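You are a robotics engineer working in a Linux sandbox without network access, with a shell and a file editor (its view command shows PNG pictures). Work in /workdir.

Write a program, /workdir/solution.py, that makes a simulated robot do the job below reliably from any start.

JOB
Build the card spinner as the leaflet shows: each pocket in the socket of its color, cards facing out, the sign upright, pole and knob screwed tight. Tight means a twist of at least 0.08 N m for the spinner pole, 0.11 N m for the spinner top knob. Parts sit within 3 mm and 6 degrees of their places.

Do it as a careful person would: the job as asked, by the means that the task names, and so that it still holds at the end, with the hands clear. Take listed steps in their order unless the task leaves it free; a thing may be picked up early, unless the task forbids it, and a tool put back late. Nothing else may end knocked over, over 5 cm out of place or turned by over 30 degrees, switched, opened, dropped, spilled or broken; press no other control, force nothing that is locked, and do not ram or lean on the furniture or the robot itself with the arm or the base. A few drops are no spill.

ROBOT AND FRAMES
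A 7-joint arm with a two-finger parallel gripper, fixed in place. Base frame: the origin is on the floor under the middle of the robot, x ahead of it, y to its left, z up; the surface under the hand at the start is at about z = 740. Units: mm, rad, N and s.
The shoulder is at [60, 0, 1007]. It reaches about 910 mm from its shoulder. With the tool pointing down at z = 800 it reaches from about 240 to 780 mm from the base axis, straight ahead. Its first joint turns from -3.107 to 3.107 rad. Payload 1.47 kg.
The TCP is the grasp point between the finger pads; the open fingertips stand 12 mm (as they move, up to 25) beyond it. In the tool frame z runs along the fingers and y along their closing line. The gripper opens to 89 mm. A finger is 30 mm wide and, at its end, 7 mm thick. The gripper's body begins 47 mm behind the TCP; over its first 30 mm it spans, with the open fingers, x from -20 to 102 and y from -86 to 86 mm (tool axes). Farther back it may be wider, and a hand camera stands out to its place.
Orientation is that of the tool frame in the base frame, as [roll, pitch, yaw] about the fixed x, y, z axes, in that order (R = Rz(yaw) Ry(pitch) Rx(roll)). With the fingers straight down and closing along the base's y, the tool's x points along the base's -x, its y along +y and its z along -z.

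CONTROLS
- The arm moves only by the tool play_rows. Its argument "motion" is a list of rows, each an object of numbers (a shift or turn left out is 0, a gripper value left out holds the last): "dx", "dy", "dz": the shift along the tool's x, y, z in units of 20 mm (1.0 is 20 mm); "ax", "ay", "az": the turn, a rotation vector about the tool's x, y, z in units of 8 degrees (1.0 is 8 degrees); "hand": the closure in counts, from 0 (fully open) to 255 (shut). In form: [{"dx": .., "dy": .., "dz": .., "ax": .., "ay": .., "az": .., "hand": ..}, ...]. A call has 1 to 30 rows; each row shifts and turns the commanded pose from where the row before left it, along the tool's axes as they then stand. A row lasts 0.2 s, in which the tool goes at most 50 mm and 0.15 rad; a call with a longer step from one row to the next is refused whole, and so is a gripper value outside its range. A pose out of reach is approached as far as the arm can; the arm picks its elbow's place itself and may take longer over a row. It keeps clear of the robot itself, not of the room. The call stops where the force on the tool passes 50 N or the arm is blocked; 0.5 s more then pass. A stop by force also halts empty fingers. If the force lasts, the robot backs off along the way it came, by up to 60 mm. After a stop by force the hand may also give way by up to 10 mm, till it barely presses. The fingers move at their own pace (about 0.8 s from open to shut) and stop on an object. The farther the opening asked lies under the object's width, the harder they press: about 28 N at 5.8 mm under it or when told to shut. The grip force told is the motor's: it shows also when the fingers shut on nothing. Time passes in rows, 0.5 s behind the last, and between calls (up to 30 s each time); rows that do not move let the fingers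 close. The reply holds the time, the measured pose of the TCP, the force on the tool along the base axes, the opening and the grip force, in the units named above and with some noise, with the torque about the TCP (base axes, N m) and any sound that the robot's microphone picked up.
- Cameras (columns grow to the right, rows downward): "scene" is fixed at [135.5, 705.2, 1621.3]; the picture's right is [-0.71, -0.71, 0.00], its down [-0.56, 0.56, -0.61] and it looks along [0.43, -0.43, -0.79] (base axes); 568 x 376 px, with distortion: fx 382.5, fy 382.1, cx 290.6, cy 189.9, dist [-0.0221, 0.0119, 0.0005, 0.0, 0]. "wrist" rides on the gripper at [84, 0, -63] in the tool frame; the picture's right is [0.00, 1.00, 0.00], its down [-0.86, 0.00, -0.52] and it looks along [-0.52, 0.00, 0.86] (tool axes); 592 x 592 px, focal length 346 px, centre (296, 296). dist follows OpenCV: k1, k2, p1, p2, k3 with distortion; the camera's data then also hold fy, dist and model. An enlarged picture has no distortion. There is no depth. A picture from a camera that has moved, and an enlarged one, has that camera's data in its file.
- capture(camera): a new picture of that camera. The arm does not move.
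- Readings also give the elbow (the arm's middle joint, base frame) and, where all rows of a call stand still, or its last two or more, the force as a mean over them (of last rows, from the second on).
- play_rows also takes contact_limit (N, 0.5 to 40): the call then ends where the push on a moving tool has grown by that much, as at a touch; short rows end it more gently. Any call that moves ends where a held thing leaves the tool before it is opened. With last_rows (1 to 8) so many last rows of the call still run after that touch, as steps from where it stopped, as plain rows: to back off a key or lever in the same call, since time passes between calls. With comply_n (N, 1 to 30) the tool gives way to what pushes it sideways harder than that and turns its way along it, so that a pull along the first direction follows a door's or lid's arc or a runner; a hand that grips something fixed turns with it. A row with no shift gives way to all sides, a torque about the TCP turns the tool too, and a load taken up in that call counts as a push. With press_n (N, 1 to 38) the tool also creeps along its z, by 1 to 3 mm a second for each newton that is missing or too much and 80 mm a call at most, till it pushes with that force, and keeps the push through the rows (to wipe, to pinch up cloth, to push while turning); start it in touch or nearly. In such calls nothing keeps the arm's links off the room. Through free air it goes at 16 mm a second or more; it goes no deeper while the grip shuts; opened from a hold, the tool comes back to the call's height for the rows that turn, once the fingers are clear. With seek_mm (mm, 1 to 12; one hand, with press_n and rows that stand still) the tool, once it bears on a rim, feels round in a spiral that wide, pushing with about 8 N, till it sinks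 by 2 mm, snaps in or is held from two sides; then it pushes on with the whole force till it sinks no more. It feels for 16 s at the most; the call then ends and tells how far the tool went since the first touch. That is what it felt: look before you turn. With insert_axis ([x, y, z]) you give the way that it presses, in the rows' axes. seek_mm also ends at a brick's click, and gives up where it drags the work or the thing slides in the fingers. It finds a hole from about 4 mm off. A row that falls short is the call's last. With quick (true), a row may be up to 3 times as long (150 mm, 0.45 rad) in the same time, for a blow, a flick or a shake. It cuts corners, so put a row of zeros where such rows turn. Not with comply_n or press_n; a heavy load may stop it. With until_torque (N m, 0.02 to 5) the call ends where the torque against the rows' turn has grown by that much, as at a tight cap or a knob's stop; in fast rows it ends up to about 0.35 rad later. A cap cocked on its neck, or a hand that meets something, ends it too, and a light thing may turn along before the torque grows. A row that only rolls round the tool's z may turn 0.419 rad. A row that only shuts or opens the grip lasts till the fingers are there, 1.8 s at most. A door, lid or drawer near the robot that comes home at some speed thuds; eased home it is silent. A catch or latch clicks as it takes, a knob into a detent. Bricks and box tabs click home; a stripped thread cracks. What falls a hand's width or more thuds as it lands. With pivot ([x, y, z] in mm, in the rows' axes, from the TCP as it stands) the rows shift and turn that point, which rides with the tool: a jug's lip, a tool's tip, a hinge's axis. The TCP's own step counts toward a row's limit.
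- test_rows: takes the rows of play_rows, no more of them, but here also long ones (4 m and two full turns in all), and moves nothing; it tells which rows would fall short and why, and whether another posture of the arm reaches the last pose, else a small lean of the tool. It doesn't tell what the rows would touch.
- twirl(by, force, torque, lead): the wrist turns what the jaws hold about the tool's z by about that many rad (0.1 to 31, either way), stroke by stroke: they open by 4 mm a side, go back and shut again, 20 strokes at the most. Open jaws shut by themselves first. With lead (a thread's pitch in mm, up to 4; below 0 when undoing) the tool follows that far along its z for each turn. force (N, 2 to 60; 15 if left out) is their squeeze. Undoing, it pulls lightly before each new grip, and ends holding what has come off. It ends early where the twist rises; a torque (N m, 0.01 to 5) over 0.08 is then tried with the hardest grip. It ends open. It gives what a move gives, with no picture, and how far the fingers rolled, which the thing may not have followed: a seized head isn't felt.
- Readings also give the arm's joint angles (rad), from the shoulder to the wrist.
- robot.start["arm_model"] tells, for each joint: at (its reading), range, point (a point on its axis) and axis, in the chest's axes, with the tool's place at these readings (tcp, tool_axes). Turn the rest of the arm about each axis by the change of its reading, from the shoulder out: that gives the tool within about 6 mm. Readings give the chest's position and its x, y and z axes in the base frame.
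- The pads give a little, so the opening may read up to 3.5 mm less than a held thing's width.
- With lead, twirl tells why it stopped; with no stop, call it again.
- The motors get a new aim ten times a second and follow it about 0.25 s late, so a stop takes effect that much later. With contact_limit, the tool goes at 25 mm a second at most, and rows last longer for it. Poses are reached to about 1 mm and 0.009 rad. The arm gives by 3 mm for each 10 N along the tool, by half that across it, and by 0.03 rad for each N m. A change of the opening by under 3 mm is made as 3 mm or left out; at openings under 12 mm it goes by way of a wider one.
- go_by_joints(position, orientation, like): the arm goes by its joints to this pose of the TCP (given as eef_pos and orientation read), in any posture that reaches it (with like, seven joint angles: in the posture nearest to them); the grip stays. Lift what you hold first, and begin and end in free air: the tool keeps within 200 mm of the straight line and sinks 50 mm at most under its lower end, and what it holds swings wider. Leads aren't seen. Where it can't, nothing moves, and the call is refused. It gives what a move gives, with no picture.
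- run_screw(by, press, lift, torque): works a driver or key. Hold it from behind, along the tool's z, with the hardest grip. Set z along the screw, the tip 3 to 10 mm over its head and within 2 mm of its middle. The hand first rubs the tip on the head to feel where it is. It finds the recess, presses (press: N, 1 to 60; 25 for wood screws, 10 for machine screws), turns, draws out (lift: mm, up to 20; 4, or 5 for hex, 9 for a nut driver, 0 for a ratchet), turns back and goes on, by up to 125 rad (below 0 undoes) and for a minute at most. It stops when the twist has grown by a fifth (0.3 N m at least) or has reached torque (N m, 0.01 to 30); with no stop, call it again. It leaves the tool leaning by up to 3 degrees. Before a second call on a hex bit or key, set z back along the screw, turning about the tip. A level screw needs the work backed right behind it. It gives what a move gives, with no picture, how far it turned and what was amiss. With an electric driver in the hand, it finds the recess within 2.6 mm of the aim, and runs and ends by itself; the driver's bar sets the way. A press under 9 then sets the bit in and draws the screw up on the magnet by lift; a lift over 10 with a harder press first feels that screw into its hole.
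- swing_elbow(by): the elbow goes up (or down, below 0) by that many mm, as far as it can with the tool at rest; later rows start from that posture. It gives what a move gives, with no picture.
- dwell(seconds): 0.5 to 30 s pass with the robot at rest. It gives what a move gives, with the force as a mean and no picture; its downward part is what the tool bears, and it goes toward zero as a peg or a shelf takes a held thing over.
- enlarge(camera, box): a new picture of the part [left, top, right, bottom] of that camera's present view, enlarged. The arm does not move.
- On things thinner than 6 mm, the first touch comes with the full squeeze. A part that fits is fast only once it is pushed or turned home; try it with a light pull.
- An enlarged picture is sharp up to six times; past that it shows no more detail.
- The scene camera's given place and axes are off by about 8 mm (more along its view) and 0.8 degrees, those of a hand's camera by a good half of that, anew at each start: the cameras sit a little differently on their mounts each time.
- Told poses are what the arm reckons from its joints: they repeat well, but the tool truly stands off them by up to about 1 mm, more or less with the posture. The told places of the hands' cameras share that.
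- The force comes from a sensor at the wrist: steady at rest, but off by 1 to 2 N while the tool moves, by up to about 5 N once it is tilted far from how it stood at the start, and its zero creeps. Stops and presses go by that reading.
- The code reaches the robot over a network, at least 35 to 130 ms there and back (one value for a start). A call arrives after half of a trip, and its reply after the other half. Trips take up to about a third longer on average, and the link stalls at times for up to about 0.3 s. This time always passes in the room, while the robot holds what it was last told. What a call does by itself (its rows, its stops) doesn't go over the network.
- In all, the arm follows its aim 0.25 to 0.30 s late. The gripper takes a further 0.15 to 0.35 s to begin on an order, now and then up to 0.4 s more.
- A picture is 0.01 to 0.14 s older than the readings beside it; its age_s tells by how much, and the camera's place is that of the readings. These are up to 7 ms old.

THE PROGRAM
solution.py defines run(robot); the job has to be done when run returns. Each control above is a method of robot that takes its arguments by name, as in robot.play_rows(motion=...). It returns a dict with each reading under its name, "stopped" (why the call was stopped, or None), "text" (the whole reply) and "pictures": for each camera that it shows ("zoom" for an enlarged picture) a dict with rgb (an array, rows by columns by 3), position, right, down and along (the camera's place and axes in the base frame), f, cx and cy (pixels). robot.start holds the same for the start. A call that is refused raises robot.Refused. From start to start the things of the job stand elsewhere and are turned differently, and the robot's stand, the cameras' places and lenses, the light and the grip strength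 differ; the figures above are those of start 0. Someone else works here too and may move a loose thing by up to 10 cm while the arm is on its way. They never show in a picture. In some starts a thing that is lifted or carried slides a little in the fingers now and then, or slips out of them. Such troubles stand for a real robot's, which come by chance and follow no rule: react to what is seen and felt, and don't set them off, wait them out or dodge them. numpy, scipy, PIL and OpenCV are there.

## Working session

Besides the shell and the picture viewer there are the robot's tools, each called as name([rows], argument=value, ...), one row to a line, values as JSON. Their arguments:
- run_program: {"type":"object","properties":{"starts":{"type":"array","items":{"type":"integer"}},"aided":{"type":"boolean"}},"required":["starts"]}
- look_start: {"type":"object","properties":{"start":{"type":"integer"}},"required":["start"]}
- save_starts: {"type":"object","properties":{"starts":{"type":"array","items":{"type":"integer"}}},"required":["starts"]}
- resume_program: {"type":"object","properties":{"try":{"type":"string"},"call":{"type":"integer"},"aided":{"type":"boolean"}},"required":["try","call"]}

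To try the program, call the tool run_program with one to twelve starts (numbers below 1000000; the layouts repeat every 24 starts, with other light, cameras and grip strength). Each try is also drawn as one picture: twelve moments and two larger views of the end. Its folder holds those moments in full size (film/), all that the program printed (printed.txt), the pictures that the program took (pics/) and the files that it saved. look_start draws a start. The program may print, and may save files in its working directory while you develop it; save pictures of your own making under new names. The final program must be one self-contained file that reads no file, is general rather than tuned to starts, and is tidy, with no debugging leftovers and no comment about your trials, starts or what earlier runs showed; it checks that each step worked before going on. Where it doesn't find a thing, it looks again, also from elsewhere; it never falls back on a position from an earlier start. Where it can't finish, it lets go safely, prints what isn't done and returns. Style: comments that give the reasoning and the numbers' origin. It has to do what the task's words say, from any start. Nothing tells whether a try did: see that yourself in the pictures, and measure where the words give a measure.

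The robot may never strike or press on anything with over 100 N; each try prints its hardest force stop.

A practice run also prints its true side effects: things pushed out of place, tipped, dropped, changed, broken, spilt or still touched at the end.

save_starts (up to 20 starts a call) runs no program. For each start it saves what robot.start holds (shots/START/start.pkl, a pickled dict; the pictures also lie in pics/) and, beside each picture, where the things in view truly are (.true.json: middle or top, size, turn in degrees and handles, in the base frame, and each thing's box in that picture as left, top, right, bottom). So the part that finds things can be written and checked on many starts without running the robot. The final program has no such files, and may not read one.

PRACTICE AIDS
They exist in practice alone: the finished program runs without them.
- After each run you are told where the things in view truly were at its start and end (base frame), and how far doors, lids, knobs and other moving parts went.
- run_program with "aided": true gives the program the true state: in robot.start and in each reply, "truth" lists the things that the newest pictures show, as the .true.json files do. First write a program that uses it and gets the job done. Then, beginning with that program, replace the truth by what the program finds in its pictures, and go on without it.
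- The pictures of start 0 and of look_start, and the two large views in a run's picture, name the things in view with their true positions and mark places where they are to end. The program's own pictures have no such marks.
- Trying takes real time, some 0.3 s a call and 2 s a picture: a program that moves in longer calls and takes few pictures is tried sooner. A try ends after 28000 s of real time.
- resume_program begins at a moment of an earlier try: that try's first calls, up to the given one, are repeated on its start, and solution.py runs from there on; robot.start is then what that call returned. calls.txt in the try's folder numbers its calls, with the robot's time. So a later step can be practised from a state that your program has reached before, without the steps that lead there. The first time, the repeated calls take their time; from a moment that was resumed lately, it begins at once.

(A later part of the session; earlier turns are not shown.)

```bash
cd /workdir && cat src/e_fit.py src/f_bench.py
```

```text
# ---------------------------------------------------------------- fitting shapes to pictures

def outline(thing, view, others):
    """The thing's edges that the view shows: points, their normals in the picture, and weights."""
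    shape = thing.shape
    rays = thing.to_local(view.eye) - shape.edge
    left, right = (shape.left * rays).sum(1) > 0, (shape.right * rays).sum(1) > 0
    index = np.flatnonzero((left != right) | (left & shape.drawn))
    index = index[view.sees(thing.to_world(shape.edge[index]), [thing, *others])]
    points = thing.to_world(shape.edge[index])
    along = view.project(points + shape.edge_along[index] @ thing.R.T) - view.project(points)
    # An edge between two faces of one piece shows by shading alone, so it counts less.
    weights = np.linalg.norm(along, axis=1) * shape.edge_length[index] * np.where((left != right)[index], 1, 0.5)
    return points, unit(along[:, ::-1] * [1, -1]), weights


def across(slopes, normals):
    """The gradient's energy along the normals less that square to them."""
    return (slopes[..., 0] * (normals[..., 0] ** 2 - normals[..., 1] ** 2)
            + slopes[..., 1] * 2 * normals[..., 0] * normals[..., 1])


def nearest_edges(view, points, normals, spread):
    """For each point, the offset (px) and the strength (0 to 1) of the best edge within its reach."""
    offsets = np.arange(-np.ceil(2 * spread) - 1, np.ceil(2 * spread) + 1.5)
    slopes = sample(view.slopes, view.project(points)[:, None] + offsets[:, None] * normals[:, None])
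    energy = np.maximum(across(slopes, normals[:, None]), 0)
    before, here, after = (np.sqrt(energy[:, k:len(offsets) - 2 + k]) for k in range(3))
    peak = offsets[1:-1] + np.clip(0.5 * (after - before) / np.maximum(2 * here - before - after, 1e-6), -1, 1)
    strength = (energy / slopes[..., 2])[:, 1:-1] * ((here >= before) & (here > after))
    best = np.arange(len(points)), (strength * np.sqrt(here) * np.exp(-0.5 * (peak / spread) ** 2)).argmax(1)
    return peak[best], strength[best]


def fit(thing, views, others, slack, axes=np.eye(3), spreads=(3, 2.5, 2, 1.5, 1.2, 1, 1)):
    """Moves the thing till its edges lie on those of the views.

    slack: how far it may be off, as three shifts (mm) and three turns (rad) along the columns of axes.
    """
    start, state = thing, np.zeros(6)
    for k, spread in enumerate(spreads):
        if k % 3 == 0:
            outlines = [outline(thing, view, others) for view in views]
            outlines = [(thing.to_local(points), *rest) for points, *rest in outlines]
        matrix, vector = np.eye(6), -state
        for view, (points, normals, weights) in zip(views, outlines):
            if len(points) < 5:
                continue
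            points = thing.to_world(points)
            offsets, strengths = nearest_edges(view, points, normals, spread)
            slope = np.stack([((view.project(points + 0.1 * axis) - view.project(points)) * normals).sum(1) * 10
                              for axis in axes.T], 1)
            rows = np.c_[slope, np.cross((points - thing.middle) @ axes, slope)] * slack
            # Errors of neighbouring points are alike: about 10 px of edge make one reading.
            weights = weights / 10 * strengths / (1 + (offsets / spread) ** 2) ** 2
            matrix += (rows.T * weights) @ rows
            vector += (rows.T * weights) @ offsets
        state = state + np.linalg.solve(matrix, vector)
        thing = start.moved(axes @ (state * slack)[:3], turn(axes @ (state * slack)[3:]))
    return thing


def edge_support(thing, views, others):
    """(share of the thing's outline that the views bear out, that outline's length in px)."""
    found, length = 0.0, 1e-6
    for view in views:
        points, normals, weights = outline(thing, view, others)
        if len(points):
            tolerance = np.hypot(1.0, 0.6 * view.f / view.depth(thing.middle))
            offsets, strengths = nearest_edges(view, points, normals, tolerance)
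            found += weights @ (np.minimum(2 * strengths, 1) * np.exp(-0.5 * (offsets / tolerance) ** 4))
            length += weights.sum()
    return found / length, length


def painted_skin(thing, view, others, most):
    """Points of known colour on the faces that the view shows: points, colours, areas in px."""
    shape = thing.shape
    points, colours = thing.to_world(shape.skin[:most]), shape.skin_colours[:most]
    facing = ((shape.skin_normals[:most] @ thing.R.T) * unit(view.eye - points)).sum(1)
    keep = (facing > 0.2) & colours.astype(bool)
    keep[keep] = view.sees(points[keep], [thing, *others])
    return points[keep], colours[keep], facing[keep] * (view.f / view.depth(points[keep])) ** 2


def paint_support(thing, views, others, shifts=np.zeros((1, 3))):
    """For each shift, the share of the thing's skin that shows its colour (a half if none is known)."""
    found, area = np.full(len(shifts), 0.5e-6), 1e-6
    for view in views:
        points, colours, areas = painted_skin(thing, view, others, 250 if len(shifts) > 1 else 2000)
        for colour in set(colours):
            uv = view.project(points[colours == colour] + shifts[:, None])
            found += sample(view.paint(colour), uv) @ areas[colours == colour]
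        area += areas.sum()
    return found / area


def best_shift(thing, views, others, shifts):
    """(rough score, thing) at the shift where edges and colours agree best."""
    found, length = np.zeros(len(shifts)), 30.0
    for view in views:
        points, normals, weights = outline(thing, view, others)
        if len(points):
            skip = len(points) // 120 + 1
            slopes = sample(view.slopes, view.project(points[::skip] + shifts[:, None]))
            found += (across(slopes, normals[::skip]) / slopes[..., 2]) @ weights[::skip] * skip
            length += weights.sum()
    scores = found / length + 0.7 * paint_support(thing, views, others, shifts)
    return scores.max(), thing.moved(shifts[scores.argmax()])


def lattice(first, second, reach, step):
    """Shifts within the plane of two directions."""
    ticks = np.arange(-(reach // step), reach // step + 1) * step
    return (ticks[:, None, None] * first + ticks[:, None] * second).reshape(-1, 3)


# ---------------------------------------------------------------- what is on the table

X, Y = np.eye(3)[:2]
RESTING = np.array([4, 4, 0.3, 0.005, 0.005, 0.15])   # slack of a fit that keeps a thing level
PROPPED = np.array([5, 5, 5, 0.2, 0.2, 0.2])          # and of one that lets it lean on something
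LEANING = turn([0, 0.33, 0])                          # a first guess for a part astride the mat's edge
WIDE = (5, 4, 3, 3, 2.5, 2, 1.5, 1, 1)                # px within which a fit looks for edges, round by round
# Limits of likeness(): a thing at its true pose scores 1 to 1.4, a bare spot about 0.3.
STILL_THERE, FOUND, SURE = 0.7, 0.85, 1.05


def likeness(thing, views, others):
    share, length = edge_support(thing, views, others)
    return share * length / (length + 20) + 0.5 * paint_support(thing, views, others)[0]


def in_sight(thing, view, others):
    """The share of the thing's near side that the view would show."""
    points = thing.to_world(thing.shape.skin[:120])
    near = ~thing.shape.hides(thing.shape.skin[:120], thing.to_local(view.eye))
    return view.sees(points[near], others).mean()


def reads_upside_down(drum, views, others):
    """The pale lettering's small letters lie 7 to 15 above the drum's underside, where they pale it by 0.14."""
    low, gains = np.concatenate([lathe((24, z)) @ about_z(z).T for z in np.arange(7, 15, 0.25)]), []
    for view in views:
        both = drum.to_world(np.stack([low, low * [1, 1, -1] + 34 * UP]))
        facing = (unit(low * [1, 1, 0]) @ drum.R.T * unit(view.eye - both)).sum(-1) > 0.25
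        seen = (facing & [view.sees(points, others) for points in both]).all(0)
        red, green, _ = np.moveaxis(sample(view.log, view.project(both)), -1, 0)
        gains += list(np.subtract(*(green - red))[seen])
    return len(gains) > 100 and np.mean(gains) < -0.03


def find_mat(views):
    """The mat, x pointing away from the robot: the rectangle that holds most of its gridded grey."""
    lines = [grid_lines(view, 700) for view in views]
    angle = grid_heading(np.concatenate([headings for _, headings in lines]))
    ticks = np.arange(-1300, 1300, 5.0)
    cells = np.stack(np.meshgrid(ticks, ticks, [MAT_TOP], indexing="ij"), -1)[:, :, 0] @ about_z(angle).T
    votes, seen = np.zeros((2,) + cells.shape[:2])
    for view, (uv, headings) in zip(views, lines):
        smooth = cv2.GaussianBlur(view.log, (0, 0), 2.5)
        view.grey = np.median(sample(smooth, uv[None, abs(wrap(4 * (headings - angle))) < 0.3])[0], axis=0)
        off = sample(smooth, view.project(cells)) - view.grey
        like = (abs(off.mean(-1)) < 0.25) & (np.ptp(off, axis=-1) < 0.07)
        shown = view.shows(cells) * sample(view.clear_of([]), view.project(cells))
        votes += shown * np.where(like, 1.0, -0.5)
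        seen += shown
    votes /= np.maximum(seen, 1)
    # The robot stands before one of the long sides, which tells when only one end is seen.
    found = []
    for quarter in range(4):
        axes = about_z(angle + quarter * np.pi / 2)
        box = ndimage.uniform_filter(votes, (161, 85) if quarter % 2 else (85, 161))
        middle = cells[box > 0.99 * box.max()].mean(0)
        found.append((box.max() * (1 + 0.3 * np.cos(heading(middle) - heading(axes[:, 0]))), middle, axes))
    return Thing(MAT, *max(found, key=lambda f: f[0])[1:])


class Bench:
    """The mat, the loose parts and the spinner so far, as the pictures last showed them."""

    def __init__(self, mat):
        self.mat = mat
        self.loose = {}       # part: thing
        self.missing = set()  # loose parts that were not where they had been
        self.built = []       # the parts of the spinner
        self.spinner = None   # all of them as one thing, turned as the turntable is

    def seat_of(self, part):
        return part.seated.carried_to(self.spinner.p, self.spinner.R)

    def join(self, part):
        """Counts the part as built in. The turntable sets how the spinner is turned."""
        thing = self.loose.pop(part)
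        self.missing.discard(part)
        self.built.append(part)
        R = about_z(heading(thing.R[:, 0])) if part in (FOOT, TURNTABLE) else self.spinner.R
        self.spinner = Thing(assembly(*self.built), (self.spinner or thing).p, R)

    def strike_off(self, part):
        """The part is not on its seat after all."""
        self.loose[part] = self.seat_of(part)
        self.missing.add(part)
        self.built.remove(part)
        self.spinner = Thing(assembly(*self.built), self.spinner.p, self.spinner.R)

    def things(self, but=None):
        return ([thing for part, thing in self.loose.items() if part is not but]
                + [self.seat_of(part) for part in self.built if part is not but])

    def is_plain(self, part):
        """Whether a loose part stands upright and wholly on the mat, so that a view from above will do."""
        thing = self.loose[part]
        return thing.tilt < 0.05 and self.ground(thing.to_world(thing.shape.corners)).min() == self.mat.p[2]

    def ground(self, points):
        """The height of the mat or the table under the points."""
        on_mat = (abs(self.mat.to_local(points)[..., :2]) < MAT.corners.max(0)[:2] + 2).all(-1)
        return self.mat.p[2] + np.where(on_mat, 0, MAT.corners[:, 2].min())

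    def to_walls(self, points):
        """Distance to the booth's walls, and to the leaflet that leans back behind the mat."""
        x, y, z = self.mat.to_local(points).T
        return np.min([530 - abs(y), 440 - x, 0.9 * (240 + 0.5 * z - x)])

    def set_down(self, thing):
        """The thing lowered or raised onto what is under its middle."""
        level = self.ground(thing.middle)
        if self.spinner and np.linalg.norm((thing.middle - self.spinner.p)[:2]) < 75:
            level += TURNTABLE.seat + 12 if TURNTABLE in self.built else 12
        return thing.moved((level - thing.heights[0]) * UP)

    def levelled(self, part, thing):
        """The thing in the nearest of the part's stances."""
        stance = min(part.stances, key=lambda R: self.lean_from(part, thing, R))
        up = stance[2]
        if part.is_round:
            up = about_z(heading(thing.R[2]) - heading(up)) @ up
        return self.set_down(thing.moved(rotation=swing(thing.R @ up, UP)))

    @staticmethod
    def lean_from(part, thing, stance):
        if part.is_round:
            return abs(thing.tilt - angle_between(stance[2], UP))
        return angle_between(thing.R[2], stance[2])

    def is_borne(self, part, thing):
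        """Whether the thing could rest like that: on the ground or on another thing, and not in them."""
        points = thing.to_world(thing.shape.probes)
        gap = min((points[:, 2] - self.ground(points)).min(), *(thing.gap(t) + 1 for t in self.things(part)), 9)
        return abs(gap) < 3

    def polish(self, part, thing, views):
        """(likeness, thing) after a close fit: resting level, unless propped up fits clearly better."""
        others = self.things(part)
        if part.two_way and thing.tilt > np.pi / 2:
            thing = thing.moved(rotation=turn(np.pi * thing.R[:, 0]))
        level = fit(self.levelled(part, thing), views, others, RESTING, spreads=WIDE)
        best = likeness(level, views, others), level
        # One view can't tell a lean from a change of distance.
        if len(views) > 1:
            propped = fit(thing, views, others, PROPPED, spreads=WIDE)
            flat = self.levelled(part, propped)
            apart = np.linalg.norm(turn_of(flat.R @ propped.R.T)) > 0.12 or abs(propped.middle - flat.middle)[2] > 4
            if apart and self.is_borne(part, propped):
                best = max(best, (likeness(propped, views, others) - 0.05, propped), key=lambda b: b[0])
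        return best

    def seeds(self, part, views, masks, around, reach):
        """The spots where the part's colour gathers outside the masking things, the strongest first."""
        cells = self.mat.to_world(np.stack(np.meshgrid(
            np.arange(-235, 245, 4.0), np.arange(-500, 500, 4.0), [0], indexing="ij"), -1)[:, :, 0])
        cells[..., 2] += np.ptp(part.shape.corners, axis=0).min() / (2 if part.socket is None else 1)
        votes, seen = np.zeros((2,) + cells.shape[:2])
        for view in views:
            uv = view.project(cells)
            open_to_view = view.shows(cells) * sample(view.clear_of(masks), uv)
            votes += open_to_view * sample(view.paint(part.colour), uv)
            seen += open_to_view
        heat = ndimage.gaussian_filter(votes / np.maximum(seen, 1), part.shape.radius / 9)
        if around is not None:
            heat *= np.linalg.norm((cells - around)[..., :2], axis=-1) < reach
        peaks = (heat == ndimage.maximum_filter(heat, 7)) & (heat > 0.04)
        return cells[peaks][np.argsort(-heat[peaks])][:8 if part.colour == "odd" else 4]

    def on_studs(self, part, views):
        """(likeness, thing) for the part on or over its seat, and for the pole on its peg.

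        These places are hardly matched by chance, so they get a bonus.
        """
        others, found = self.things(part), []
        if part in STEPS[1:] and part.mate in self.built:
            rises = np.outer(np.arange(part.entry - part.seat), UP)
            found.append(best_shift(self.seat_of(part), views, others, rises)[1])
        if part is POLE and HOLDER in self.loose:
            found.append(Thing(POLE.shape, self.loose[HOLDER].p + PEG_SEAT * UP))
        found = [fit(thing, views, others, RESTING * [0.3, 0.3, 0.3, 2, 2, 0.2]) for thing in found]
        return [(likeness(thing, views, others) + 0.12, thing) for thing in found]

    def search(self, part, views, around=None, reach=0):
        """(likeness, thing) for each likely spot, the best first; all over the table or around a place."""
        others, rough, found = self.things(part), [], []
        shifts = lattice(X, Y, min(30, 0.6 * part.shape.radius + 8), 3 if part.shape.radius > 25 else 2)
        stances = part.stances + (LEANING,) * (part.is_round and around is not None and len(views) > 1)
        for seed, stance in itertools.product(self.seeds(part, views, others, around, reach), stances):
            turns = 1 if part.is_round and abs(stance[2, 2]) > 0.99 else 24 if part.shape.radius > 40 else 12
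            tries = [Thing(part.shape, seed, about_z(2 * np.pi * k / turns) @ stance) for k in range(turns)]
            tries = [best_shift(self.set_down(t.moved(seed - t.middle)), views, others, shifts) for t in tries]
            rough += sorted(tries, key=lambda t: -t[0])[:2]
        close = [self.polish(part, thing, views) for _, thing in sorted(rough, key=lambda t: -t[0])[:10]]
        for score, thing in sorted(close + self.on_studs(part, views), key=lambda c: -c[0]):
            # A sliver at a picture's border matches anything.
            if (any(in_sight(thing, view, others) > 0.35 for view in views)
                    and all(np.linalg.norm(thing.middle - better.middle) > 30 for _, better in found)):
                found.append((score, thing))
        return found

    def note(self, part, thing, views):
        if part is DRUM and reads_upside_down(thing, views, self.things(part)):
            thing = thing.moved(rotation=turn(np.pi * thing.R[:, 0]))
        self.loose[part] = thing
        self.missing.discard(part)

    def locate(self, part, views, around=None, reach=0):
        """Searches for the part and notes where it is. Returns whether it was found."""
        for score, thing in self.search(part, views, around, reach)[:1]:
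            if score > FOUND:
                pegged = part is HOLDER and (self.on_peg() or POLE not in [*self.loose, *self.built])
                self.note(part, thing, views)
                if pegged:
                    self.find_pole_on_peg()
                return True
        return False

    def find_pole_on_peg(self):
        """Polished steel mirrors its surroundings, so the holder tells best where the pole stands."""
        self.loose[POLE] = Thing(POLE.shape, self.loose[HOLDER].p + PEG_SEAT * UP)

    def on_peg(self):
        return (POLE in self.loose and HOLDER in self.loose and self.loose[POLE].tilt < 0.3
                and np.linalg.norm((self.loose[POLE].p - self.loose[HOLDER].p)[:2]) < 10)

    def review(self, view):
        """Checks the loose things that the view shows well, and finds those that were moved."""
        pegged = self.on_peg()
        for part, thing in list(self.loose.items()):
            others = self.things(part)
            if (part is POLE and pegged) or view.depth(thing.middle) > 450 or in_sight(thing, view, others) < 0.6:
                continue
            if part in self.missing or likeness(fit(thing, [view], others, RESTING), [view], others) < STILL_THERE:
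                self.missing.add(part)
                self.locate(part, [view], thing.middle, 130)

    def refine(self, part, views):
        """Fits a loose part closely. Returns whether the views bear it out."""
        if part is POLE and self.on_peg():
            seen = self.refine(HOLDER, views)
            self.find_pole_on_peg()
            self.loose[POLE] = fit(self.loose[POLE], views, self.things(POLE), RESTING * [0.5, 0.5, 1, 2, 2, 0.1])
            return seen
        thing = fit(self.loose[part], views, self.things(part), RESTING, spreads=WIDE)
        score = likeness(thing, views, self.things(part))
        if score > STILL_THERE:
            self.note(part, thing, views)
        return score > STILL_THERE

    def follow_spinner(self, views):
        """Fits the spinner, which may have turned or been pushed. Returns whether it was seen."""
        others = list(self.loose.values())
        slack = np.array([2, 2, 0.2, 0.001, 0.001, 0.1])
        spinner = fit(self.spinner, views, others, slack)
        if likeness(spinner, views, others) < SURE:
            turns = np.arange(36 if TURNTABLE in self.built else 1) * np.pi / 18
            tries = [best_shift(self.spinner.moved(rotation=about_z(angle)), views, others, lattice(X, Y, 120, 6))
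                     for angle in turns]
            tries = [fit(t, views, others, slack * 3, spreads=(10, 8, 6, *WIDE))
                     for _, t in sorted(tries, key=lambda t: -t[0])[:5]]
            # Only the colours tell quarter turns apart, so the farther a turn, the more proof it needs.
            spinner = max([spinner, *tries], key=lambda t: likeness(t, views, others) - 0.03 * (t is not spinner)
                          - 0.06 * angle_between(t.R[:, 0], self.spinner.R[:, 0]))
        seen = likeness(spinner, views, others) > STILL_THERE
        if seen:
            self.spinner = Thing(spinner.shape, [*spinner.p[:2], self.mat.p[2]], about_z(heading(spinner.R[:, 0])))
        return seen

    def take_aim(self, part, view):
        """Shifts the spinner to where the view shows the very spot that the part enters.

        The arm's told tilt is off by up to 0.01 rad, which shifts the spinner's wide base against its top.
        """
        mate = self.seat_of(part.mate)
        seen = fit(mate, [view], self.things(part.mate), np.array([1, 1, 0.05, 0.008, 0.008, 0.01]))
        spot = self.seat_of(part).p + (part.entry - part.seat) * UP
        self.spinner = self.spinner.moved((seen.to_world(mate.to_local(spot)) - spot) * [1, 1, 0])

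    def is_seated(self, part, views):
        """Whether the views show a built part within the job's 3 mm of its seat."""
        seat, others = self.seat_of(part), self.things(part)
        seen = fit(seat, views, others, RESTING / 3)
        return (np.linalg.norm(seen.middle - seat.middle) < 3
                and not (part is DRUM and reads_upside_down(seen, views, others))
                and likeness(seen, views, others) > (0.5 if part is POLE else STILL_THERE))
```

```bash
cd /workdir && cat src/g_plan.py
```

```text
# ---------------------------------------------------------------- choosing grasps and ways

YAWS = np.radians(np.arange(0, 360, 15))
LEANS = np.radians(np.arange(-180, 180, 5))
FIRST_TURN = -0.6  # clockwise; enough for a thread to catch
HOVER = 50.0       # the camera's axis meets the tool's about this far beyond the fingertips


def tool_for(in_hand, goal):
    """The tool's pose that brings a thing, held as in_hand, to the goal."""
    R = goal.R @ in_hand.R.T
    return goal.p - R @ in_hand.p, R


def held_as(part, thing, p, R):
    """The thing's pose in the tool's frame. A round one is counted as turned with y on the closing line."""
    held = thing.seen_from(p, R)
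    if part.is_round:
        held.R = held.R @ about_z(heading(-held.R[1]) - np.pi / 2)
    return held


def wide_of(part, margin):
    """An opening that leaves the margin on each side; it stays under full, where the fingers are slow."""
    return min(part.width + 2 * margin, 85)


class Planner:
    """Weighs grasps and places by the arm's strain and by the room around the hand."""

    def __init__(self, arm, bench):
        self.arm, self.bench = arm, bench

    def room(self, p, R, opening, things, load=None):
        """The least distance of hand, forearm and load from the things and the walls."""
        hand = hand_at(p, R, opening)
        bodies = hand + ([load] if load else [])
        _, wrist, elbow = self.arm.posture(p, R)
        links = np.concatenate([np.linspace(wrist, end, 7) for end in (p - TOOL_ALONG * R[:, 2], elbow)])
        gaps = [self.bench.to_walls(body.to_world(body.shape.corners)) for body in bodies]
        gaps += [min(body.heights[0] for body in hand[1:]) - self.bench.mat.p[2] - 4]
        for thing in things:
            gaps += [body.gap(thing) for body in bodies]
            gaps += [thing.shape.distance(thing.to_local(links)).min() - LINK_RADIUS]
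        return min(gaps)

    def tightness(self, p, R, opening, things):
        """The cost of going straight down to a pose and back."""
        room = min(self.room(p + rise * UP, R, opening, things) for rise in (0, 30))
        walled = self.room(p + 60 * UP, R, opening, []) < 22
        return np.inf if room < 2.5 or walled else 0.15 * max(15 - room, 0)

    def turning(self, R):
        """A small cost on turning the hand, so that a new look doesn't change a plan without need."""
        return 0.1 * np.linalg.norm(turn_of(R @ self.arm.R.T))

    def pad_place(self, part, thing, R):
        """(cost, TCP) at which the pads cover most of the span and the fingertips stay off the ground."""
        tip, (low, high) = finger_reach(part.width), part.span
        line = thing.to_world(np.linspace([0, part.bearing_y, low], [0, part.bearing_y, high], 15))
        offsets = np.stack(np.meshgrid(np.arange(-24, 25, 2.0), [0], tip + np.arange(-30, 20, 0.5)), -1).reshape(-1, 3)
        places = line.mean(0) - offsets @ R.T
        x, _, z = np.moveaxis((line - places[:, None]) @ R, -1, 0)
        # A pad is 30 wide and 37 long; its outer 3 mm can't be counted on.
        inside = np.minimum(15 - abs(x), np.minimum(tip - z, z - tip + 37))
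        covered = np.clip(inside / 3 + 0.3, 0, 1).mean(1) * (high - low)
        wide = wide_of(part, 8) / 2 + 7
        tips = places[:, None] + block((-15, 15), (-wide, wide), [tip]) @ R.T
        allowed = ((tips[..., 2] >= self.bench.ground(tips) + 1.5) & (thing.to_local(tips)[..., 2] >= part.lowest)).all(1)
        costs = (2 * (1 - np.minimum(covered / min(high - low, 28), 1)) + 0.004 * abs(offsets[:, 0])
                 + 0.001 * (tip - offsets[:, 2]) + np.where(allowed & (covered > 3), 0, np.inf))
        return costs.min(), places[costs.argmin()]

    def grasps(self, part):
        """(cost, pose) of the grasps that the arm reaches, the cheapest first."""
        thing, found = self.bench.loose[part], []
        if part.socket is not None:
            yaws = (-np.pi / 2, np.pi / 2)
        elif part is FOOT:
            # It is drawn toward the robot, and a pad's face does that better than its friction.
            yaws = heading(thing.to_local(self.arm.shoulder)) + np.radians([-105, -90, -75, 75, 90, 105])
        elif abs(thing.R[2, 2]) > 0.9:
            yaws = YAWS + heading(thing.to_local(self.arm.shoulder))
        else:
            yaws = heading(thing.R[2]) + np.array([0, np.pi])
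        for yaw, lean in itertools.product(yaws, LEANS):
            R = thing.R @ hand_axes(yaw, lean)
            # Beyond these leans the camera or the wrist would meet the table.
            if R[2, 2] > -0.4 or R[2, 0] < -0.5 or abs(R[2, 1]) > 0.3:
                continue
            if self.arm.strain(thing.middle - 20 * R[:, 2], R) == np.inf:
                continue
            cost, p = self.pad_place(part, thing, R)
            cost += max(self.arm.strain(p + rise * UP, R) for rise in (0, HOVER))
            found.append((cost + angle_between(R[:, 2], -UP) + self.turning(R), p, R))
        return sorted((f for f in found if f[0] < np.inf), key=lambda f: f[0])

    def seats(self, part):
        """(cost, thing, how far it slides down) for each way to put the part on the spinner."""
        seat, slide = self.bench.seat_of(part), part.entry - part.seat
        if part.socket is not None:
            return [(0, seat, slide)]
        out = self.arm.outward(seat.p)
        # With the sockets on the diagonals, no pocket calls for the last joint's stop or the longest reach.
        return [(0.6 * (1 + np.cos(4 * yaw)) * (part is TURNTABLE), Thing(part.shape, seat.p, about_z(out + yaw)), slide)
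                for yaw in YAWS]

    def free_spots(self, part, near, room):
        """(cost, place) on the mat, within easy reach and away from other things, the cheapest first."""
        spots = self.bench.mat.to_world(block(np.arange(-150, 151, 20), np.arange(-340, 341, 20), [0]))
        free = np.min([t.shape.distance(t.to_local(spots + 5 * UP)) for t in self.bench.things(part)], 0)
        reach = np.linalg.norm((spots - self.arm.shoulder)[:, :2], axis=1)
        costs = (0.03 * np.maximum(room - free, 0) + 0.01 * np.maximum(abs(reach - 480) - 70, 0)
                 + 0.002 * np.linalg.norm(spots - near, axis=1) + np.where(free > part.shape.radius + 15, 0, np.inf))
        chosen = []
        for k in np.argsort(costs):
            if costs[k] < np.inf and all(np.linalg.norm(spots[k] - spot) > 70 for _, spot in chosen):
                chosen.append((costs[k], spots[k]))
        return chosen[:10]

    def parkings(self, part, near, stances):
        """Like seats(), for the ways to put the part on the mat in one of the stances."""
        found, things = [], self.bench.things(part)
        for (cost, spot), stance, yaw in itertools.product(
                self.free_spots(part, near, part.shape.radius + 110), stances, YAWS[::2]):
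            goal = Thing(part.shape, spot, about_z(self.arm.outward(spot) + yaw) @ stance)
            goal = self.bench.set_down(goal.moved(spot - goal.middle))
            if goal.tilt > 0.5:
                # To be stood up later, it has to be taken with the hand leaning back over its top end.
                R = hand_axes(heading(goal.R[:, 2]), -0.45)
                p = goal.middle + 10 * UP - 15 * R[:, 2]
                cost += self.arm.strain(p, R)
                if cost < np.inf and self.room(p, R, wide_of(part, 8), things) < 10:
                    continue
            if cost < np.inf:
                found.append((cost, goal, 0))
        return found

    def let_downs(self, part, in_hand, near):
        """Like parkings(), but with the hand upright, however the part then comes to lie."""
        found = []
        for (cost, spot), yaw in itertools.product(self.free_spots(part, near, part.shape.radius + 60), YAWS[::2]):
            goal = in_hand.carried_to(spot, hand_axes(yaw))
            found.append((cost, self.bench.set_down(goal.moved(spot - goal.middle)), 0))
        return found

    def place(self, part, in_hand, goals, reserve=0.0):
        """(cost, goal) that best suits the way the part is held; the goal is None if none does.

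        reserve: of the hand's lean, kept while planning, since a hold never turns out quite as planned.
        """
        tries = []
        for cost, goal, slide in goals:
            p, R = tool_for(in_hand, goal)
            if R[2, 2] < -0.2 - reserve and R[2, 0] > -0.65 + reserve:
                poses = [(p, R), (p + (slide + 10) * UP, R)]
                if slide and part.thread:
                    poses.append(orbit(p, R, goal.p, FIRST_TURN)[-1])
                cost += max(self.arm.strain(*pose) for pose in poses)
                tries.append((cost + 0.5 * angle_between(R[:, 2], -UP) + self.turning(R), p, R, goal))
        best, things = (np.inf, None), self.bench.things(part)
        for cost, p, R, goal in sorted(tries, key=lambda t: t[0])[:60]:
            if cost >= best[0]:
                break
            cost += self.tightness(p, R, wide_of(part, 6), things)
            if cost < best[0]:
                best = cost, goal
        return best

    def transfer(self, part, goals, true_to_axis=False):
        """The tool's pose for the best grasp that also serves one of the goals, or None.

        true_to_axis: the part is to be screwed, so its axis has to be the tool's.
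        """
        thing, things, opening = self.bench.loose[part], self.bench.things(part), wide_of(part, 8)
        best, places, least = (np.inf, None), {}, 0.0
        for cost, p, R in self.grasps(part):
            if cost + least >= best[0]:
                break
            in_hand = held_as(part, thing, p, R)
            if true_to_axis and in_hand.R[2, 2] > -0.999:
                continue
            alike = (*in_hand.p.round(), *in_hand.R.round(2).ravel())
            if alike not in places:
                fits = min(body.gap(thing) for body in hand_at(p, R, opening)) > 1.5
                places[alike] = self.place(part, in_hand, goals, 0.17)[0] if fits else np.inf
                # Other grasps will hardly find a much better place than the best so far.
                least = min(places.values()) - 0.4 if min(places.values()) < np.inf else 0.0
            if cost + places[alike] < best[0]:
                cost += places[alike] + self.tightness(p, R, opening, things)
                best = min(best, (cost, (p, R)), key=lambda b: b[0])
        return best[1]

    def route(self, p, R, load=None, part=None):
        """The poses to rise to and to sweep through, as low as is safe. load is in the tool's frame."""
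        arm, things = self.arm, self.bench.things(part)
        start, S = arm.aim_p, arm.aim_R
        far = np.linalg.norm((p - start)[:2]) > 40
        # Over longer ways all stays above the loose parts, which may have been moved unseen: an empty
        # hand above the pole (137), a load only above the pockets (84), since it could fall.
        floor = self.bench.mat.p[2] + (0 if not far else 100 if load else 150)

        def is_free(pose):
            carried = [load.carried_to(*pose)] if load else []
            return (min(body.heights[0] for body in hand_at(*pose, arm.opening) + carried) >= floor
                    and self.room(*pose, arm.opening, things, *carried) >= (20 if far else 10))

        # Where the hand would swing into a wall, it turns over the middle of the mat instead.
        for detour in (False, True):
            for height in np.arange(min(start[2], p[2]), max(start[2], p[2], 1100) + 16, 15):
                middle = np.array([*self.bench.mat.to_world(-60 * X)[:2], height])
                stops = [(start, S), *([(middle, S), (middle, R)] if detour else []), (p, R)]
                stops = [(arm.within_reach(np.array([*at[:2], max(at[2], height)]), axes), axes) for at, axes in stops]
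                if all(is_free(arm.pose_at(joints)) for joints in arm.arc(*stops)):
                    return stops
        raise Setback("no free way")
```

```bash
cd /workdir && cat src/h_job.py
```

```text
# ---------------------------------------------------------------- the job

ATTEMPTS = 6
PITCH = 1.25         # of both threads (M8)
FOOT_REACH = 662.0   # farther from the shoulder, the hand can't stand upright over the far socket


class Builder:
    def __init__(self, robot):
        self.robot, self.arm = robot, Arm(robot)
        self.mount, self.tint = np.zeros(6), None
        self.part = self.in_hand = None  # what the hand holds, and its pose in the tool's frame
        self.last_down = None            # the way down, in that frame, when the hold was last seen
        first = self.view_of(robot.start)
        self.bench = Bench(find_mat([first]))
        self.planner = Planner(self.arm, self.bench)
        self.first_view = first

    # ---- looking

    def view_of(self, reply):
        return View(reply["pictures"]["wrist"], hand_at(self.arm.p, self.arm.R, self.arm.opening)[:2], self.mount)

    def look(self):
        self.arm.rest()  # the arm follows late, and a picture may be older than its readings
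        view = self.view_of(self.robot.capture(camera="wrist"))
        if self.tint is not None:
            self.judge_grey(view)
        return view

    def judge_grey(self, view):
        """The colour cast stays as it is, but each picture is exposed anew: the mat is the reference."""
        spots = self.bench.mat.to_world(block(np.arange(-190, 200, 20), np.arange(-390, 400, 20), [0]))
        spots = spots[view.sees(spots, self.bench.things())]
        light = sample(view.log, view.project(spots)[None]) if len(spots) > 20 else view.log
        view.grey = self.tint + np.median(light.mean(-1))

    def overview(self, y):
        """A picture straight down from 390 above the mat, which shows its whole depth."""
        eye = self.bench.mat.to_world(np.array([-80, y, 390]))
        out = self.arm.outward(eye)
        R = hand_axes(out + 0.6 * wrap(heading(self.bench.mat.R[:, 0]) - out), CAMERA_TILT)
        self.travel(eye - R @ CAMERA, R)
        return self.look()

    def overviews(self):
        return [self.overview(y) for y in (-260, 0, 260)]

    def look_around(self, point, turns=(-1.1, 1.1), height=160):
        """Pictures of a place from several sides, as far as there is room, with the hand's shadow beside it."""
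        views, yaws = [], []
        for wanted in self.arm.outward(point) + np.array(turns):
            for aside, rise in itertools.product((0, 0.5, -0.5, 1, -1), range(height, height + 150, 20)):
                R = hand_axes(wanted + aside)
                p = self.arm.within_reach(point + 50 * R[:, 0] + rise * UP, R)
                if (all(abs(wrap(wanted + aside - yaw)) > 0.9 for yaw in yaws)
                        and self.planner.room(p, R, self.arm.opening, self.bench.things()) > 25):
                    self.travel(p, R)
                    views.append(self.look())
                    yaws.append(wanted + aside)
                    break
        return views

    def get_bearings(self):
        """Finds the mat and, from its grid, how the camera truly sits; then finds the parts."""
        arm, bench = self.arm, self.bench
        home = bench.mat.to_world(np.array([-130, 0, 300]))
        arm.move(home)
        arm.sweep(home, hand_axes(arm.outward(home), 0.3))
        wide = [self.overview(0)]
        bench.mat = find_mat([self.first_view, *wide])
        wide += [self.overview(-260), self.overview(260)]
        bench.mat = find_mat(wide)
        close = []
        for y in (110, -30, 230):
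            spot = bench.mat.to_world(np.array([-50, y, 185]))
            for yaw, lean in ((2, 0), (0, -0.4), (-2, 0), (0, 0.4)):
                self.travel(spot, hand_axes(arm.outward(spot) + yaw, lean))
                close.append(self.look())
            self.mount, height, _, share = calibrate(wide + close)
            if share > 0.65:
                break
        else:
            raise Setback("the camera can't be calibrated on the mat's grid")
        for view in wide:
            view.remount(self.mount)
        mat = find_mat(wide)
        mat.p[2] = height
        bench.mat = fit(mat, wide, [], np.array([15, 15, 0.01, 1e-5, 1e-5, 0.003]), spreads=(10, 8, 6, 4, 3, 2, 1.5))
        self.tint = np.mean([view.grey - view.grey.mean() for view in wide], 0)
        # The large parts come first, so that they are known to hide the small ones.
        for part in (FOOT, TURNTABLE, *POCKETS, HOLDER, RING, DRUM, PLATE, COLLAR, KNOB):
            if not bench.locate(part, wide):
                bench.missing.add(part)

    def examine(self, part, point, views=()):
        """Looks closely at a place and tries the part there in every stance."""
        return self.bench.locate(part, [*views, *self.look_around(point)], point, 60)

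    def find(self, part):
        """Looks for a part all over the table, and then from more sides where it may be hidden."""
        bench = self.bench
        last = bench.loose.pop(part, None)
        bench.missing.discard(part)
        wide = self.overviews()
        for score, thing in bench.search(part, wide)[:3]:
            if score > 0.6 and self.examine(part, thing.middle, wide):
                return True
        for thing in filter(None, (last, bench.spinner)):
            if bench.locate(part, wide + self.look_around(thing.middle, (-2.2, 0, 2.2), 200), thing.middle, 220):
                return True
        return False

    # ---- moving

    def travel(self, p, R):
        """Goes up, across and down."""
        arm = self.arm
        stops = self.planner.route(p, R, self.in_hand, self.part)
        for k, (at, axes) in enumerate([*stops, (arm.within_reach(p, R), R)]):
            way, twist = np.linalg.norm(at - arm.aim_p), np.linalg.norm(turn_of(axes @ arm.aim_R.T))
            if way < 0.3 and twist < 0.003:
                continue
            across = 0 < k < len(stops) and (twist > 0.2 or np.linalg.norm((at - arm.aim_p)[:2]) > 100)
            stopped = arm.sweep(at, axes) if across else arm.move(at, axes)
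            self.check_grip()
            if stopped and (stopped != "out of reach" or np.linalg.norm(arm.p - at) > 10):
                raise Setback("the arm stopped on its way: " + stopped)

    def rise(self, by):
        self.arm.move(self.arm.within_reach(self.arm.aim_p + by * UP, self.arm.aim_R), step=20)

    def lower(self, by, limit=4):
        """Feels its way straight down, till the push has grown by the limit (N)."""
        self.arm.move(self.arm.aim_p - by * UP, step=4, contact_limit=limit)
        self.check_grip()

    def poise(self, p, R):
        self.arm.move(p, R, step=15)
        self.arm.settle(p, R)

    # ---- taking

    @property
    def load(self):
        return self.in_hand.carried_to(self.arm.p, self.arm.R)

    def check_grip(self):
        """The pads give, so the opening may read 3.5 under a part's width; much less means empty jaws."""
        if self.part and self.arm.opening < self.part.width - 6:
            self.bench.loose[self.part] = self.bench.set_down(self.load)
            self.bench.missing.add(self.part)
            self.part = self.in_hand = None
            raise Setback("it slipped out of the fingers")

    def goals(self, part, thing):
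        """The lists of goals for a part, from the most useful down: its seat, upright, on its side."""
        if part is FOOT:
            yield [(0, Thing(part.shape, self.site(), about_z(yaw)), 0) for yaw in YAWS], False
            return
        yield self.planner.seats(part), True
        yield self.planner.parkings(part, thing.middle, [UPRIGHT]), False
        yield self.planner.parkings(part, thing.middle, part.lying), False

    def choose_grasp(self, part):
        for goals, is_seat in self.goals(part, self.bench.loose[part]):
            grasp = self.planner.transfer(part, goals, is_seat and part.twist > 0)
            if grasp:
                return grasp
        raise Setback("no grasp is free")

    def approach(self, part):
        """Brings the hand over the part, looking twice on the way since it may be moved meanwhile."""
        arm, bench = self.arm, self.bench
        views, last = [], None
        for _ in range(10):
            for lost in sorted(bench.missing | {part} - {*bench.loose}, key=lambda lost: lost is part):
                if not self.find(lost) and lost is part:
                    raise Setback("it isn't to be seen")
                last = None
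            p, R = self.choose_grasp(part)
            if not last or np.linalg.norm(p - last[0]) > 15 or np.linalg.norm(turn_of(R @ last[1].T)) > 0.3:
                views = []
            if len(views) == 2:
                return p, R
            last = p, R
            self.travel(p + (self.depth_of_grasp(part, p, R) + (45 if views else 140)) * UP, R)
            views.append(self.look())
            before = bench.loose[part]
            bench.review(views[-1])
            if np.linalg.norm(bench.loose[part].middle - before.middle) > 6:
                views = views[-1:]
            if part not in bench.missing and not bench.refine(part, views):
                bench.missing.add(part)
        raise Setback("it doesn't stay in place")

    def depth_of_grasp(self, part, p, R):
        """How far the fingertips go below the part's top."""
        return self.bench.loose[part].heights[1] - hand_at(p, R, part.width)[0].heights[0]

    def take(self, part):
        arm = self.arm
        arm.set_fingers(wide_of(part, 8))
        p, R = self.approach(part)
        self.poise(p + (self.depth_of_grasp(part, p, R) + 5) * UP, R)
        self.lower(arm.p[2] - p[2], limit=5)
        self.bench.missing.add(part)  # till the fingers prove the pictures right
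        if arm.p[2] - p[2] > 2.5:
            raise Setback("the fingers met something on the way down")
        arm.settle(p, R, within=0.6, tries=2)
        arm.set_fingers(0)
        arm.rest()
        if abs(arm.opening - part.width + 1) > 4:
            raise Setback("the fingers didn't close on it")
        self.bench.missing.discard(part)
        # Closing has squared the part to the pads and centred it between them.
        held = held_as(part, self.bench.loose.pop(part), arm.p, arm.R)
        closing = held.R[:, 0] if part.socket is not None else unit(Y - held.R[:, 2] * held.R[1, 2])
        held = held.moved(rotation=swing(closing, np.sign(closing[1]) * Y))
        self.part, self.in_hand = part, held.moved(-held.to_world(np.mean(part.span) * UP)[1] * Y)
        # While it still stands, its height is known, so one picture tells the rest of the hold.
        held = fit(self.load, [self.look()], [], np.array([1, 1, 0.1, 0.01, 0.01, 0.01]), spreads=WIDE)
        self.in_hand, self.last_down = held.seen_from(arm.p, arm.R), -arm.R[2]

    def check_hold(self):
        """Looks whether the part has slid between the pads. Returns the picture."""
        arm, view, load = self.arm, self.look(), self.load
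        self.check_grip()
        # Its weight draws it down, however the hand leant at the time. The turntable may turn as well.
        swung = angle_between(arm.R @ self.last_down, -UP)
        downs = unit(np.linspace(-UP, arm.R @ self.last_down, int(swung / 0.15) + 1))
        slides = (np.arange(-6, 45)[:, None, None] * downs).reshape(-1, 3)
        turns = np.radians(np.arange(-20, 21, 4)) if self.part is TURNTABLE else [0]
        slid = max((best_shift(load.moved(rotation=about_z(angle)), [view], [], slides) for angle in turns),
                   key=lambda found: found[0])[1]
        slid = fit(slid, [view], [], np.array([0.3 + swung, 0.3 + swung, 2, 0.02, 0.02, 0.03]), spreads=WIDE)
        firm = fit(load, [view], [], np.array([0.2, 0.2, 0.1, 0.01, 0.01, 0.005]))
        held = slid if likeness(slid, [view], []) > likeness(firm, [view], []) + 0.12 else firm
        self.in_hand, self.last_down = held.seen_from(arm.p, arm.R), -arm.R[2]
        view.hand = [*view.hand, held]
        return view

    # ---- putting

    def open_hand(self):
        part = self.part
        self.bench.loose[part] = self.load
        self.part = self.in_hand = None
        self.arm.set_fingers(wide_of(part, 6))
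        self.arm.rest()

    def draw_off(self, part):
        self.rise(max(self.depth_of_grasp(part, self.arm.p, self.arm.R), part.entry - part.seat) + 25)

    def release(self):
        """Opens the hand and draws it up off the part, which is then loose."""
        part = self.part
        self.open_hand()
        self.draw_off(part)

    def put_down(self, goals):
        """Sets the held part on the mat. Returns False if none of the goals suits the hold."""
        # From above, the spot is seen to be free and the hold to be the same; else it is chosen anew.
        for look in (True, False):
            goal = self.planner.place(self.part, self.in_hand, goals)[1]
            if not goal:
                return False
            p, R = tool_for(self.in_hand, goal)
            self.travel(p + (45 if look else 25) * UP, R)
            if look:
                self.bench.review(self.check_hold())
        self.lower(35, limit=2.5)
        part = self.part
        self.release()
        self.bench.loose[part] = self.bench.levelled(part, self.bench.loose[part])
        return True

    def line_up(self, part):
        """Looks at the hold and the spinner from two heights. Returns the tool's pose for the seat, or None."""
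        bench, views = self.bench, []
        slide = part.entry - part.seat
        # The turntable hides the foot unless it is held aside; a pocket first stays above the others.
        for aside, gap in ((80 * (part is TURNTABLE), 55 if part.socket is None else 95), (0, 32), (0, 0)):
            goal = self.planner.place(part, self.in_hand, self.planner.seats(part))[1]
            if not goal:
                return None
            p, R = tool_for(self.in_hand, goal)
            if not gap:
                return p, R
            self.travel(p + (slide + gap) * UP - aside * unit(R[:, 0] * [1, 1, 0]), R)
            views.append(self.check_hold())
            if in_sight(bench.spinner, views[-1], []) > 0.15:
                if not bench.follow_spinner(views):
                    raise Setback("the spinner isn't where it was")
                bench.take_aim(part, views[-1])

    def above_seat(self):
        """How far the held part still is from its seat, or from the start of its thread."""
        return self.load.p[2] - self.bench.seat_of(self.part).p[2] - self.part.thread

    def is_caught(self):
        """Whether the held part resists a light pull, as it does once it is in its thread."""
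        arm, start = self.arm, self.arm.p
        # The spinner weighs up to 20 N, so this doesn't lift it.
        arm.move(start + 5 * UP, step=1, contact_limit=6)
        self.check_grip()
        caught = arm.p[2] - start[2] < 3
        if caught:
            arm.move(arm.aim_p + (start - arm.p) * UP)
        return caught

    def start_thread(self):
        """Turns the part about its own axis under a light push, and back again unless it has caught."""
        arm = self.arm
        arm.play(orbit(arm.aim_p, arm.aim_R, self.load.p, FIRST_TURN), press_n=4, insert_axis=(-arm.R[2]).tolist())
        if self.is_caught():
            return True
        arm.play(orbit(arm.aim_p, arm.aim_R, self.load.p, -FIRST_TURN))
        return False

    def push_home(self, part):
        """Lowers the part gently, then more firmly past a rim, then feeling round for the hole."""
        for limit, seek in ((4, False), (8, False), (4, True), (4, True)):
            if seek:
                self.arm.rest(3, press_n=8, seek_mm=4, insert_axis=(-self.arm.R[2]).tolist())
            # A picture hardly tells how high the knob hangs in the hand, so a thread is judged by feel.
            self.lower(self.above_seat() + (12 if part.thread else 5), limit)
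            if part.thread and self.start_thread():
                return True
            if part.thread or self.above_seat() > 1.5:
                self.check_hold()
            if not part.thread and self.above_seat() < 1.5:
                return self.above_seat() > -4
            if self.above_seat() > part.entry - part.seat + (12 if part.thread else 3):
                break
        return False

    def insert(self, part):
        """Brings the part onto its seat, or into its thread. Returns False if the hold won't do."""
        slide = part.entry - part.seat
        if part.thread and np.linalg.norm(self.load.p - self.bench.seat_of(part).p) < 15 and self.is_caught():
            return True
        for _ in range(2):
            seat = self.line_up(part)
            if not seat:
                break
            self.poise(seat[0] + (slide + 10) * UP, seat[1])
            if self.push_home(part):
                return True
            self.rise(slide - self.above_seat() + 25)
            self.check_grip()
        return False

    def screw(self, part):
        """Brings the open hand upright onto the part's axis and twirls it. Returns whether it came tight."""
        arm, bench = self.arm, self.bench
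        thing = Thing(part.shape, bench.seat_of(part).p + part.thread * UP)
        R = hand_axes(heading(arm.R[:, 1]) + np.pi / 2)
        self.poise(self.planner.pad_place(part, thing, R)[1], R)
        # Off the axis, the turning jaws would shove the spinner about.
        thing = fit(thing, [self.look()], bench.things(part), np.array([1, 1, 0.1, 0.003, 0.003, 0.001]), spreads=WIDE)
        self.poise(self.planner.pad_place(part, thing, R)[1], R)
        bench.loose[part] = thing.moved(-part.thread * UP)
        left = 2 * np.pi * part.thread / PITCH
        while left > -15:
            reply = arm.do("twirl", by=min(max(left, 0) + 6, 31), force=15, torque=part.twist, lead=PITCH)
            if "rose to the torque" in reply["text"]:
                return True
            left -= max(reply["fingers rolled"], 3)
        return False

    def confirm(self, part):
        """Counts the part as built in if the pictures show it on its seat."""
        bench = self.bench
        bench.join(part)
        for pictures in (lambda: [self.look()], lambda: self.look_around(bench.seat_of(part).middle, height=120)):
            views = pictures()
            if bench.follow_spinner(views) and bench.is_seated(part, views):
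                return
        bench.strike_off(part)
        raise Setback("it isn't seen on its seat")

    # ---- the steps

    def site(self):
        """The nearest place for the foot that is in reach and leaves room for the turntable."""
        bench, foot = self.bench, self.bench.loose[FOOT]
        spots = foot.p + lattice(X, Y, 150, 2)
        free = np.min([t.shape.distance(t.to_local(spots + 5 * UP)) - (95 if t.heights[1] > foot.p[2] + 22 else 76)
                       for t in bench.things(FOOT)], 0)
        reach = np.linalg.norm((spots - self.arm.shoulder)[:, :2], axis=1)
        on_mat = (abs(bench.mat.to_local(spots)[:, :2]) < [160, 350]).all(1)
        good = (free > 0) & on_mat & (reach > 330) & (reach < FOOT_REACH)
        return spots[np.argmin(np.linalg.norm(spots - foot.p, axis=1) + 1000 * ~good)]

    def set_foot(self):
        """The spinner is built where the foot stands, if it can be. At 16 N the foot is slid, not lifted."""
        bench = self.bench
        for _ in range(3):
            site = self.site()
            if np.linalg.norm(site - bench.loose[FOOT].p) < 8:
                break
            self.take(FOOT)
            self.arm.move(self.arm.aim_p + (site - self.load.p) * [1, 1, 0], step=4, contact_limit=25)
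            self.release()
            if not self.examine(FOOT, bench.loose[FOOT].middle):
                bench.missing.add(FOOT)
                raise Setback("it isn't where it was put")
        bench.join(FOOT)

    def install(self, part):
        """Takes the part to its seat, by way of the mat as long as it can't be held the right way."""
        bench = self.bench
        known = part in bench.loose and part not in bench.missing
        if not (known and (bench.is_plain(part) or self.examine(part, bench.loose[part].middle)) or self.find(part)):
            raise Setback("it isn't to be seen")
        if part is FOOT:
            return self.set_foot()
        if not part.thread and np.linalg.norm(bench.loose[part].p - bench.seat_of(part).p) < 3:
            return self.confirm(part)
        for _ in range(5):
            self.take(part)
            if self.insert(part):
                self.open_hand()
                tight = not part.thread or self.screw(part)
                self.draw_off(part)
                if not tight:
                    raise Setback("it didn't screw tight at its seat")
                return self.confirm(part)
            self.park()
        raise Setback("it can't be held the right way")

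    def park(self):
        part, near = self.part, self.load.middle
        if not (self.put_down(self.planner.parkings(part, near, [UPRIGHT]))
                or self.put_down(self.planner.parkings(part, near, part.lying))
                or self.put_down(self.planner.let_downs(part, self.in_hand, near))):
            raise Setback("there is no place to put it down")

    def let_go(self):
        """After a setback: whatever is held goes back on the mat, and the open hand goes up."""
        arm = self.arm
        try:
            if self.part:
                self.park()
        except Setback:
            if self.part:
                self.lower(self.load.heights[0] - self.bench.mat.p[2] + 10)
                self.bench.missing.add(self.part)
                self.release()
        if arm.reply["finger_force"] > 5:
            arm.set_fingers(min(arm.opening + 16, 85))
        self.rise(max(self.bench.mat.p[2] + 160 - arm.p[2], 30))

    def inspect(self):
        """A last look from all sides at the pockets, the only parts that the screws don't hold."""
        bench = self.bench
        views = self.look_around(bench.spinner.p + 70 * UP, (-2.1, 0, 2.1), 200)
        bench.follow_spinner(views)
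        amiss = [part for part in POCKETS if not bench.is_seated(part, views)]
        for part in amiss:
            bench.strike_off(part)
        if amiss:
            raise Setback("a pocket isn't on its seat")

    def undone(self):
        return [part for part in STEPS if part not in self.bench.built]

    def build(self):
        self.get_bearings()
        setbacks = collections.Counter()
        while max(setbacks.values(), default=0) < ATTEMPTS:
            step = self.undone()[0].name if self.undone() else "last look"
            try:
                if not self.undone():
                    return self.inspect()
                self.install(self.undone()[0])
            except (Setback, self.robot.Refused) as why:
                print(f"{step}: {why}")
                setbacks[step] += 1
                self.let_go()


def run(robot):
    builder = Builder(robot)
    try:
        builder.build()
    except (Setback, robot.Refused) as why:
        print("Stopped:", why)
    undone = ", ".join(part.name for part in builder.undone())
    print("Not done: " + undone if undone else "The spinner is built.")
```

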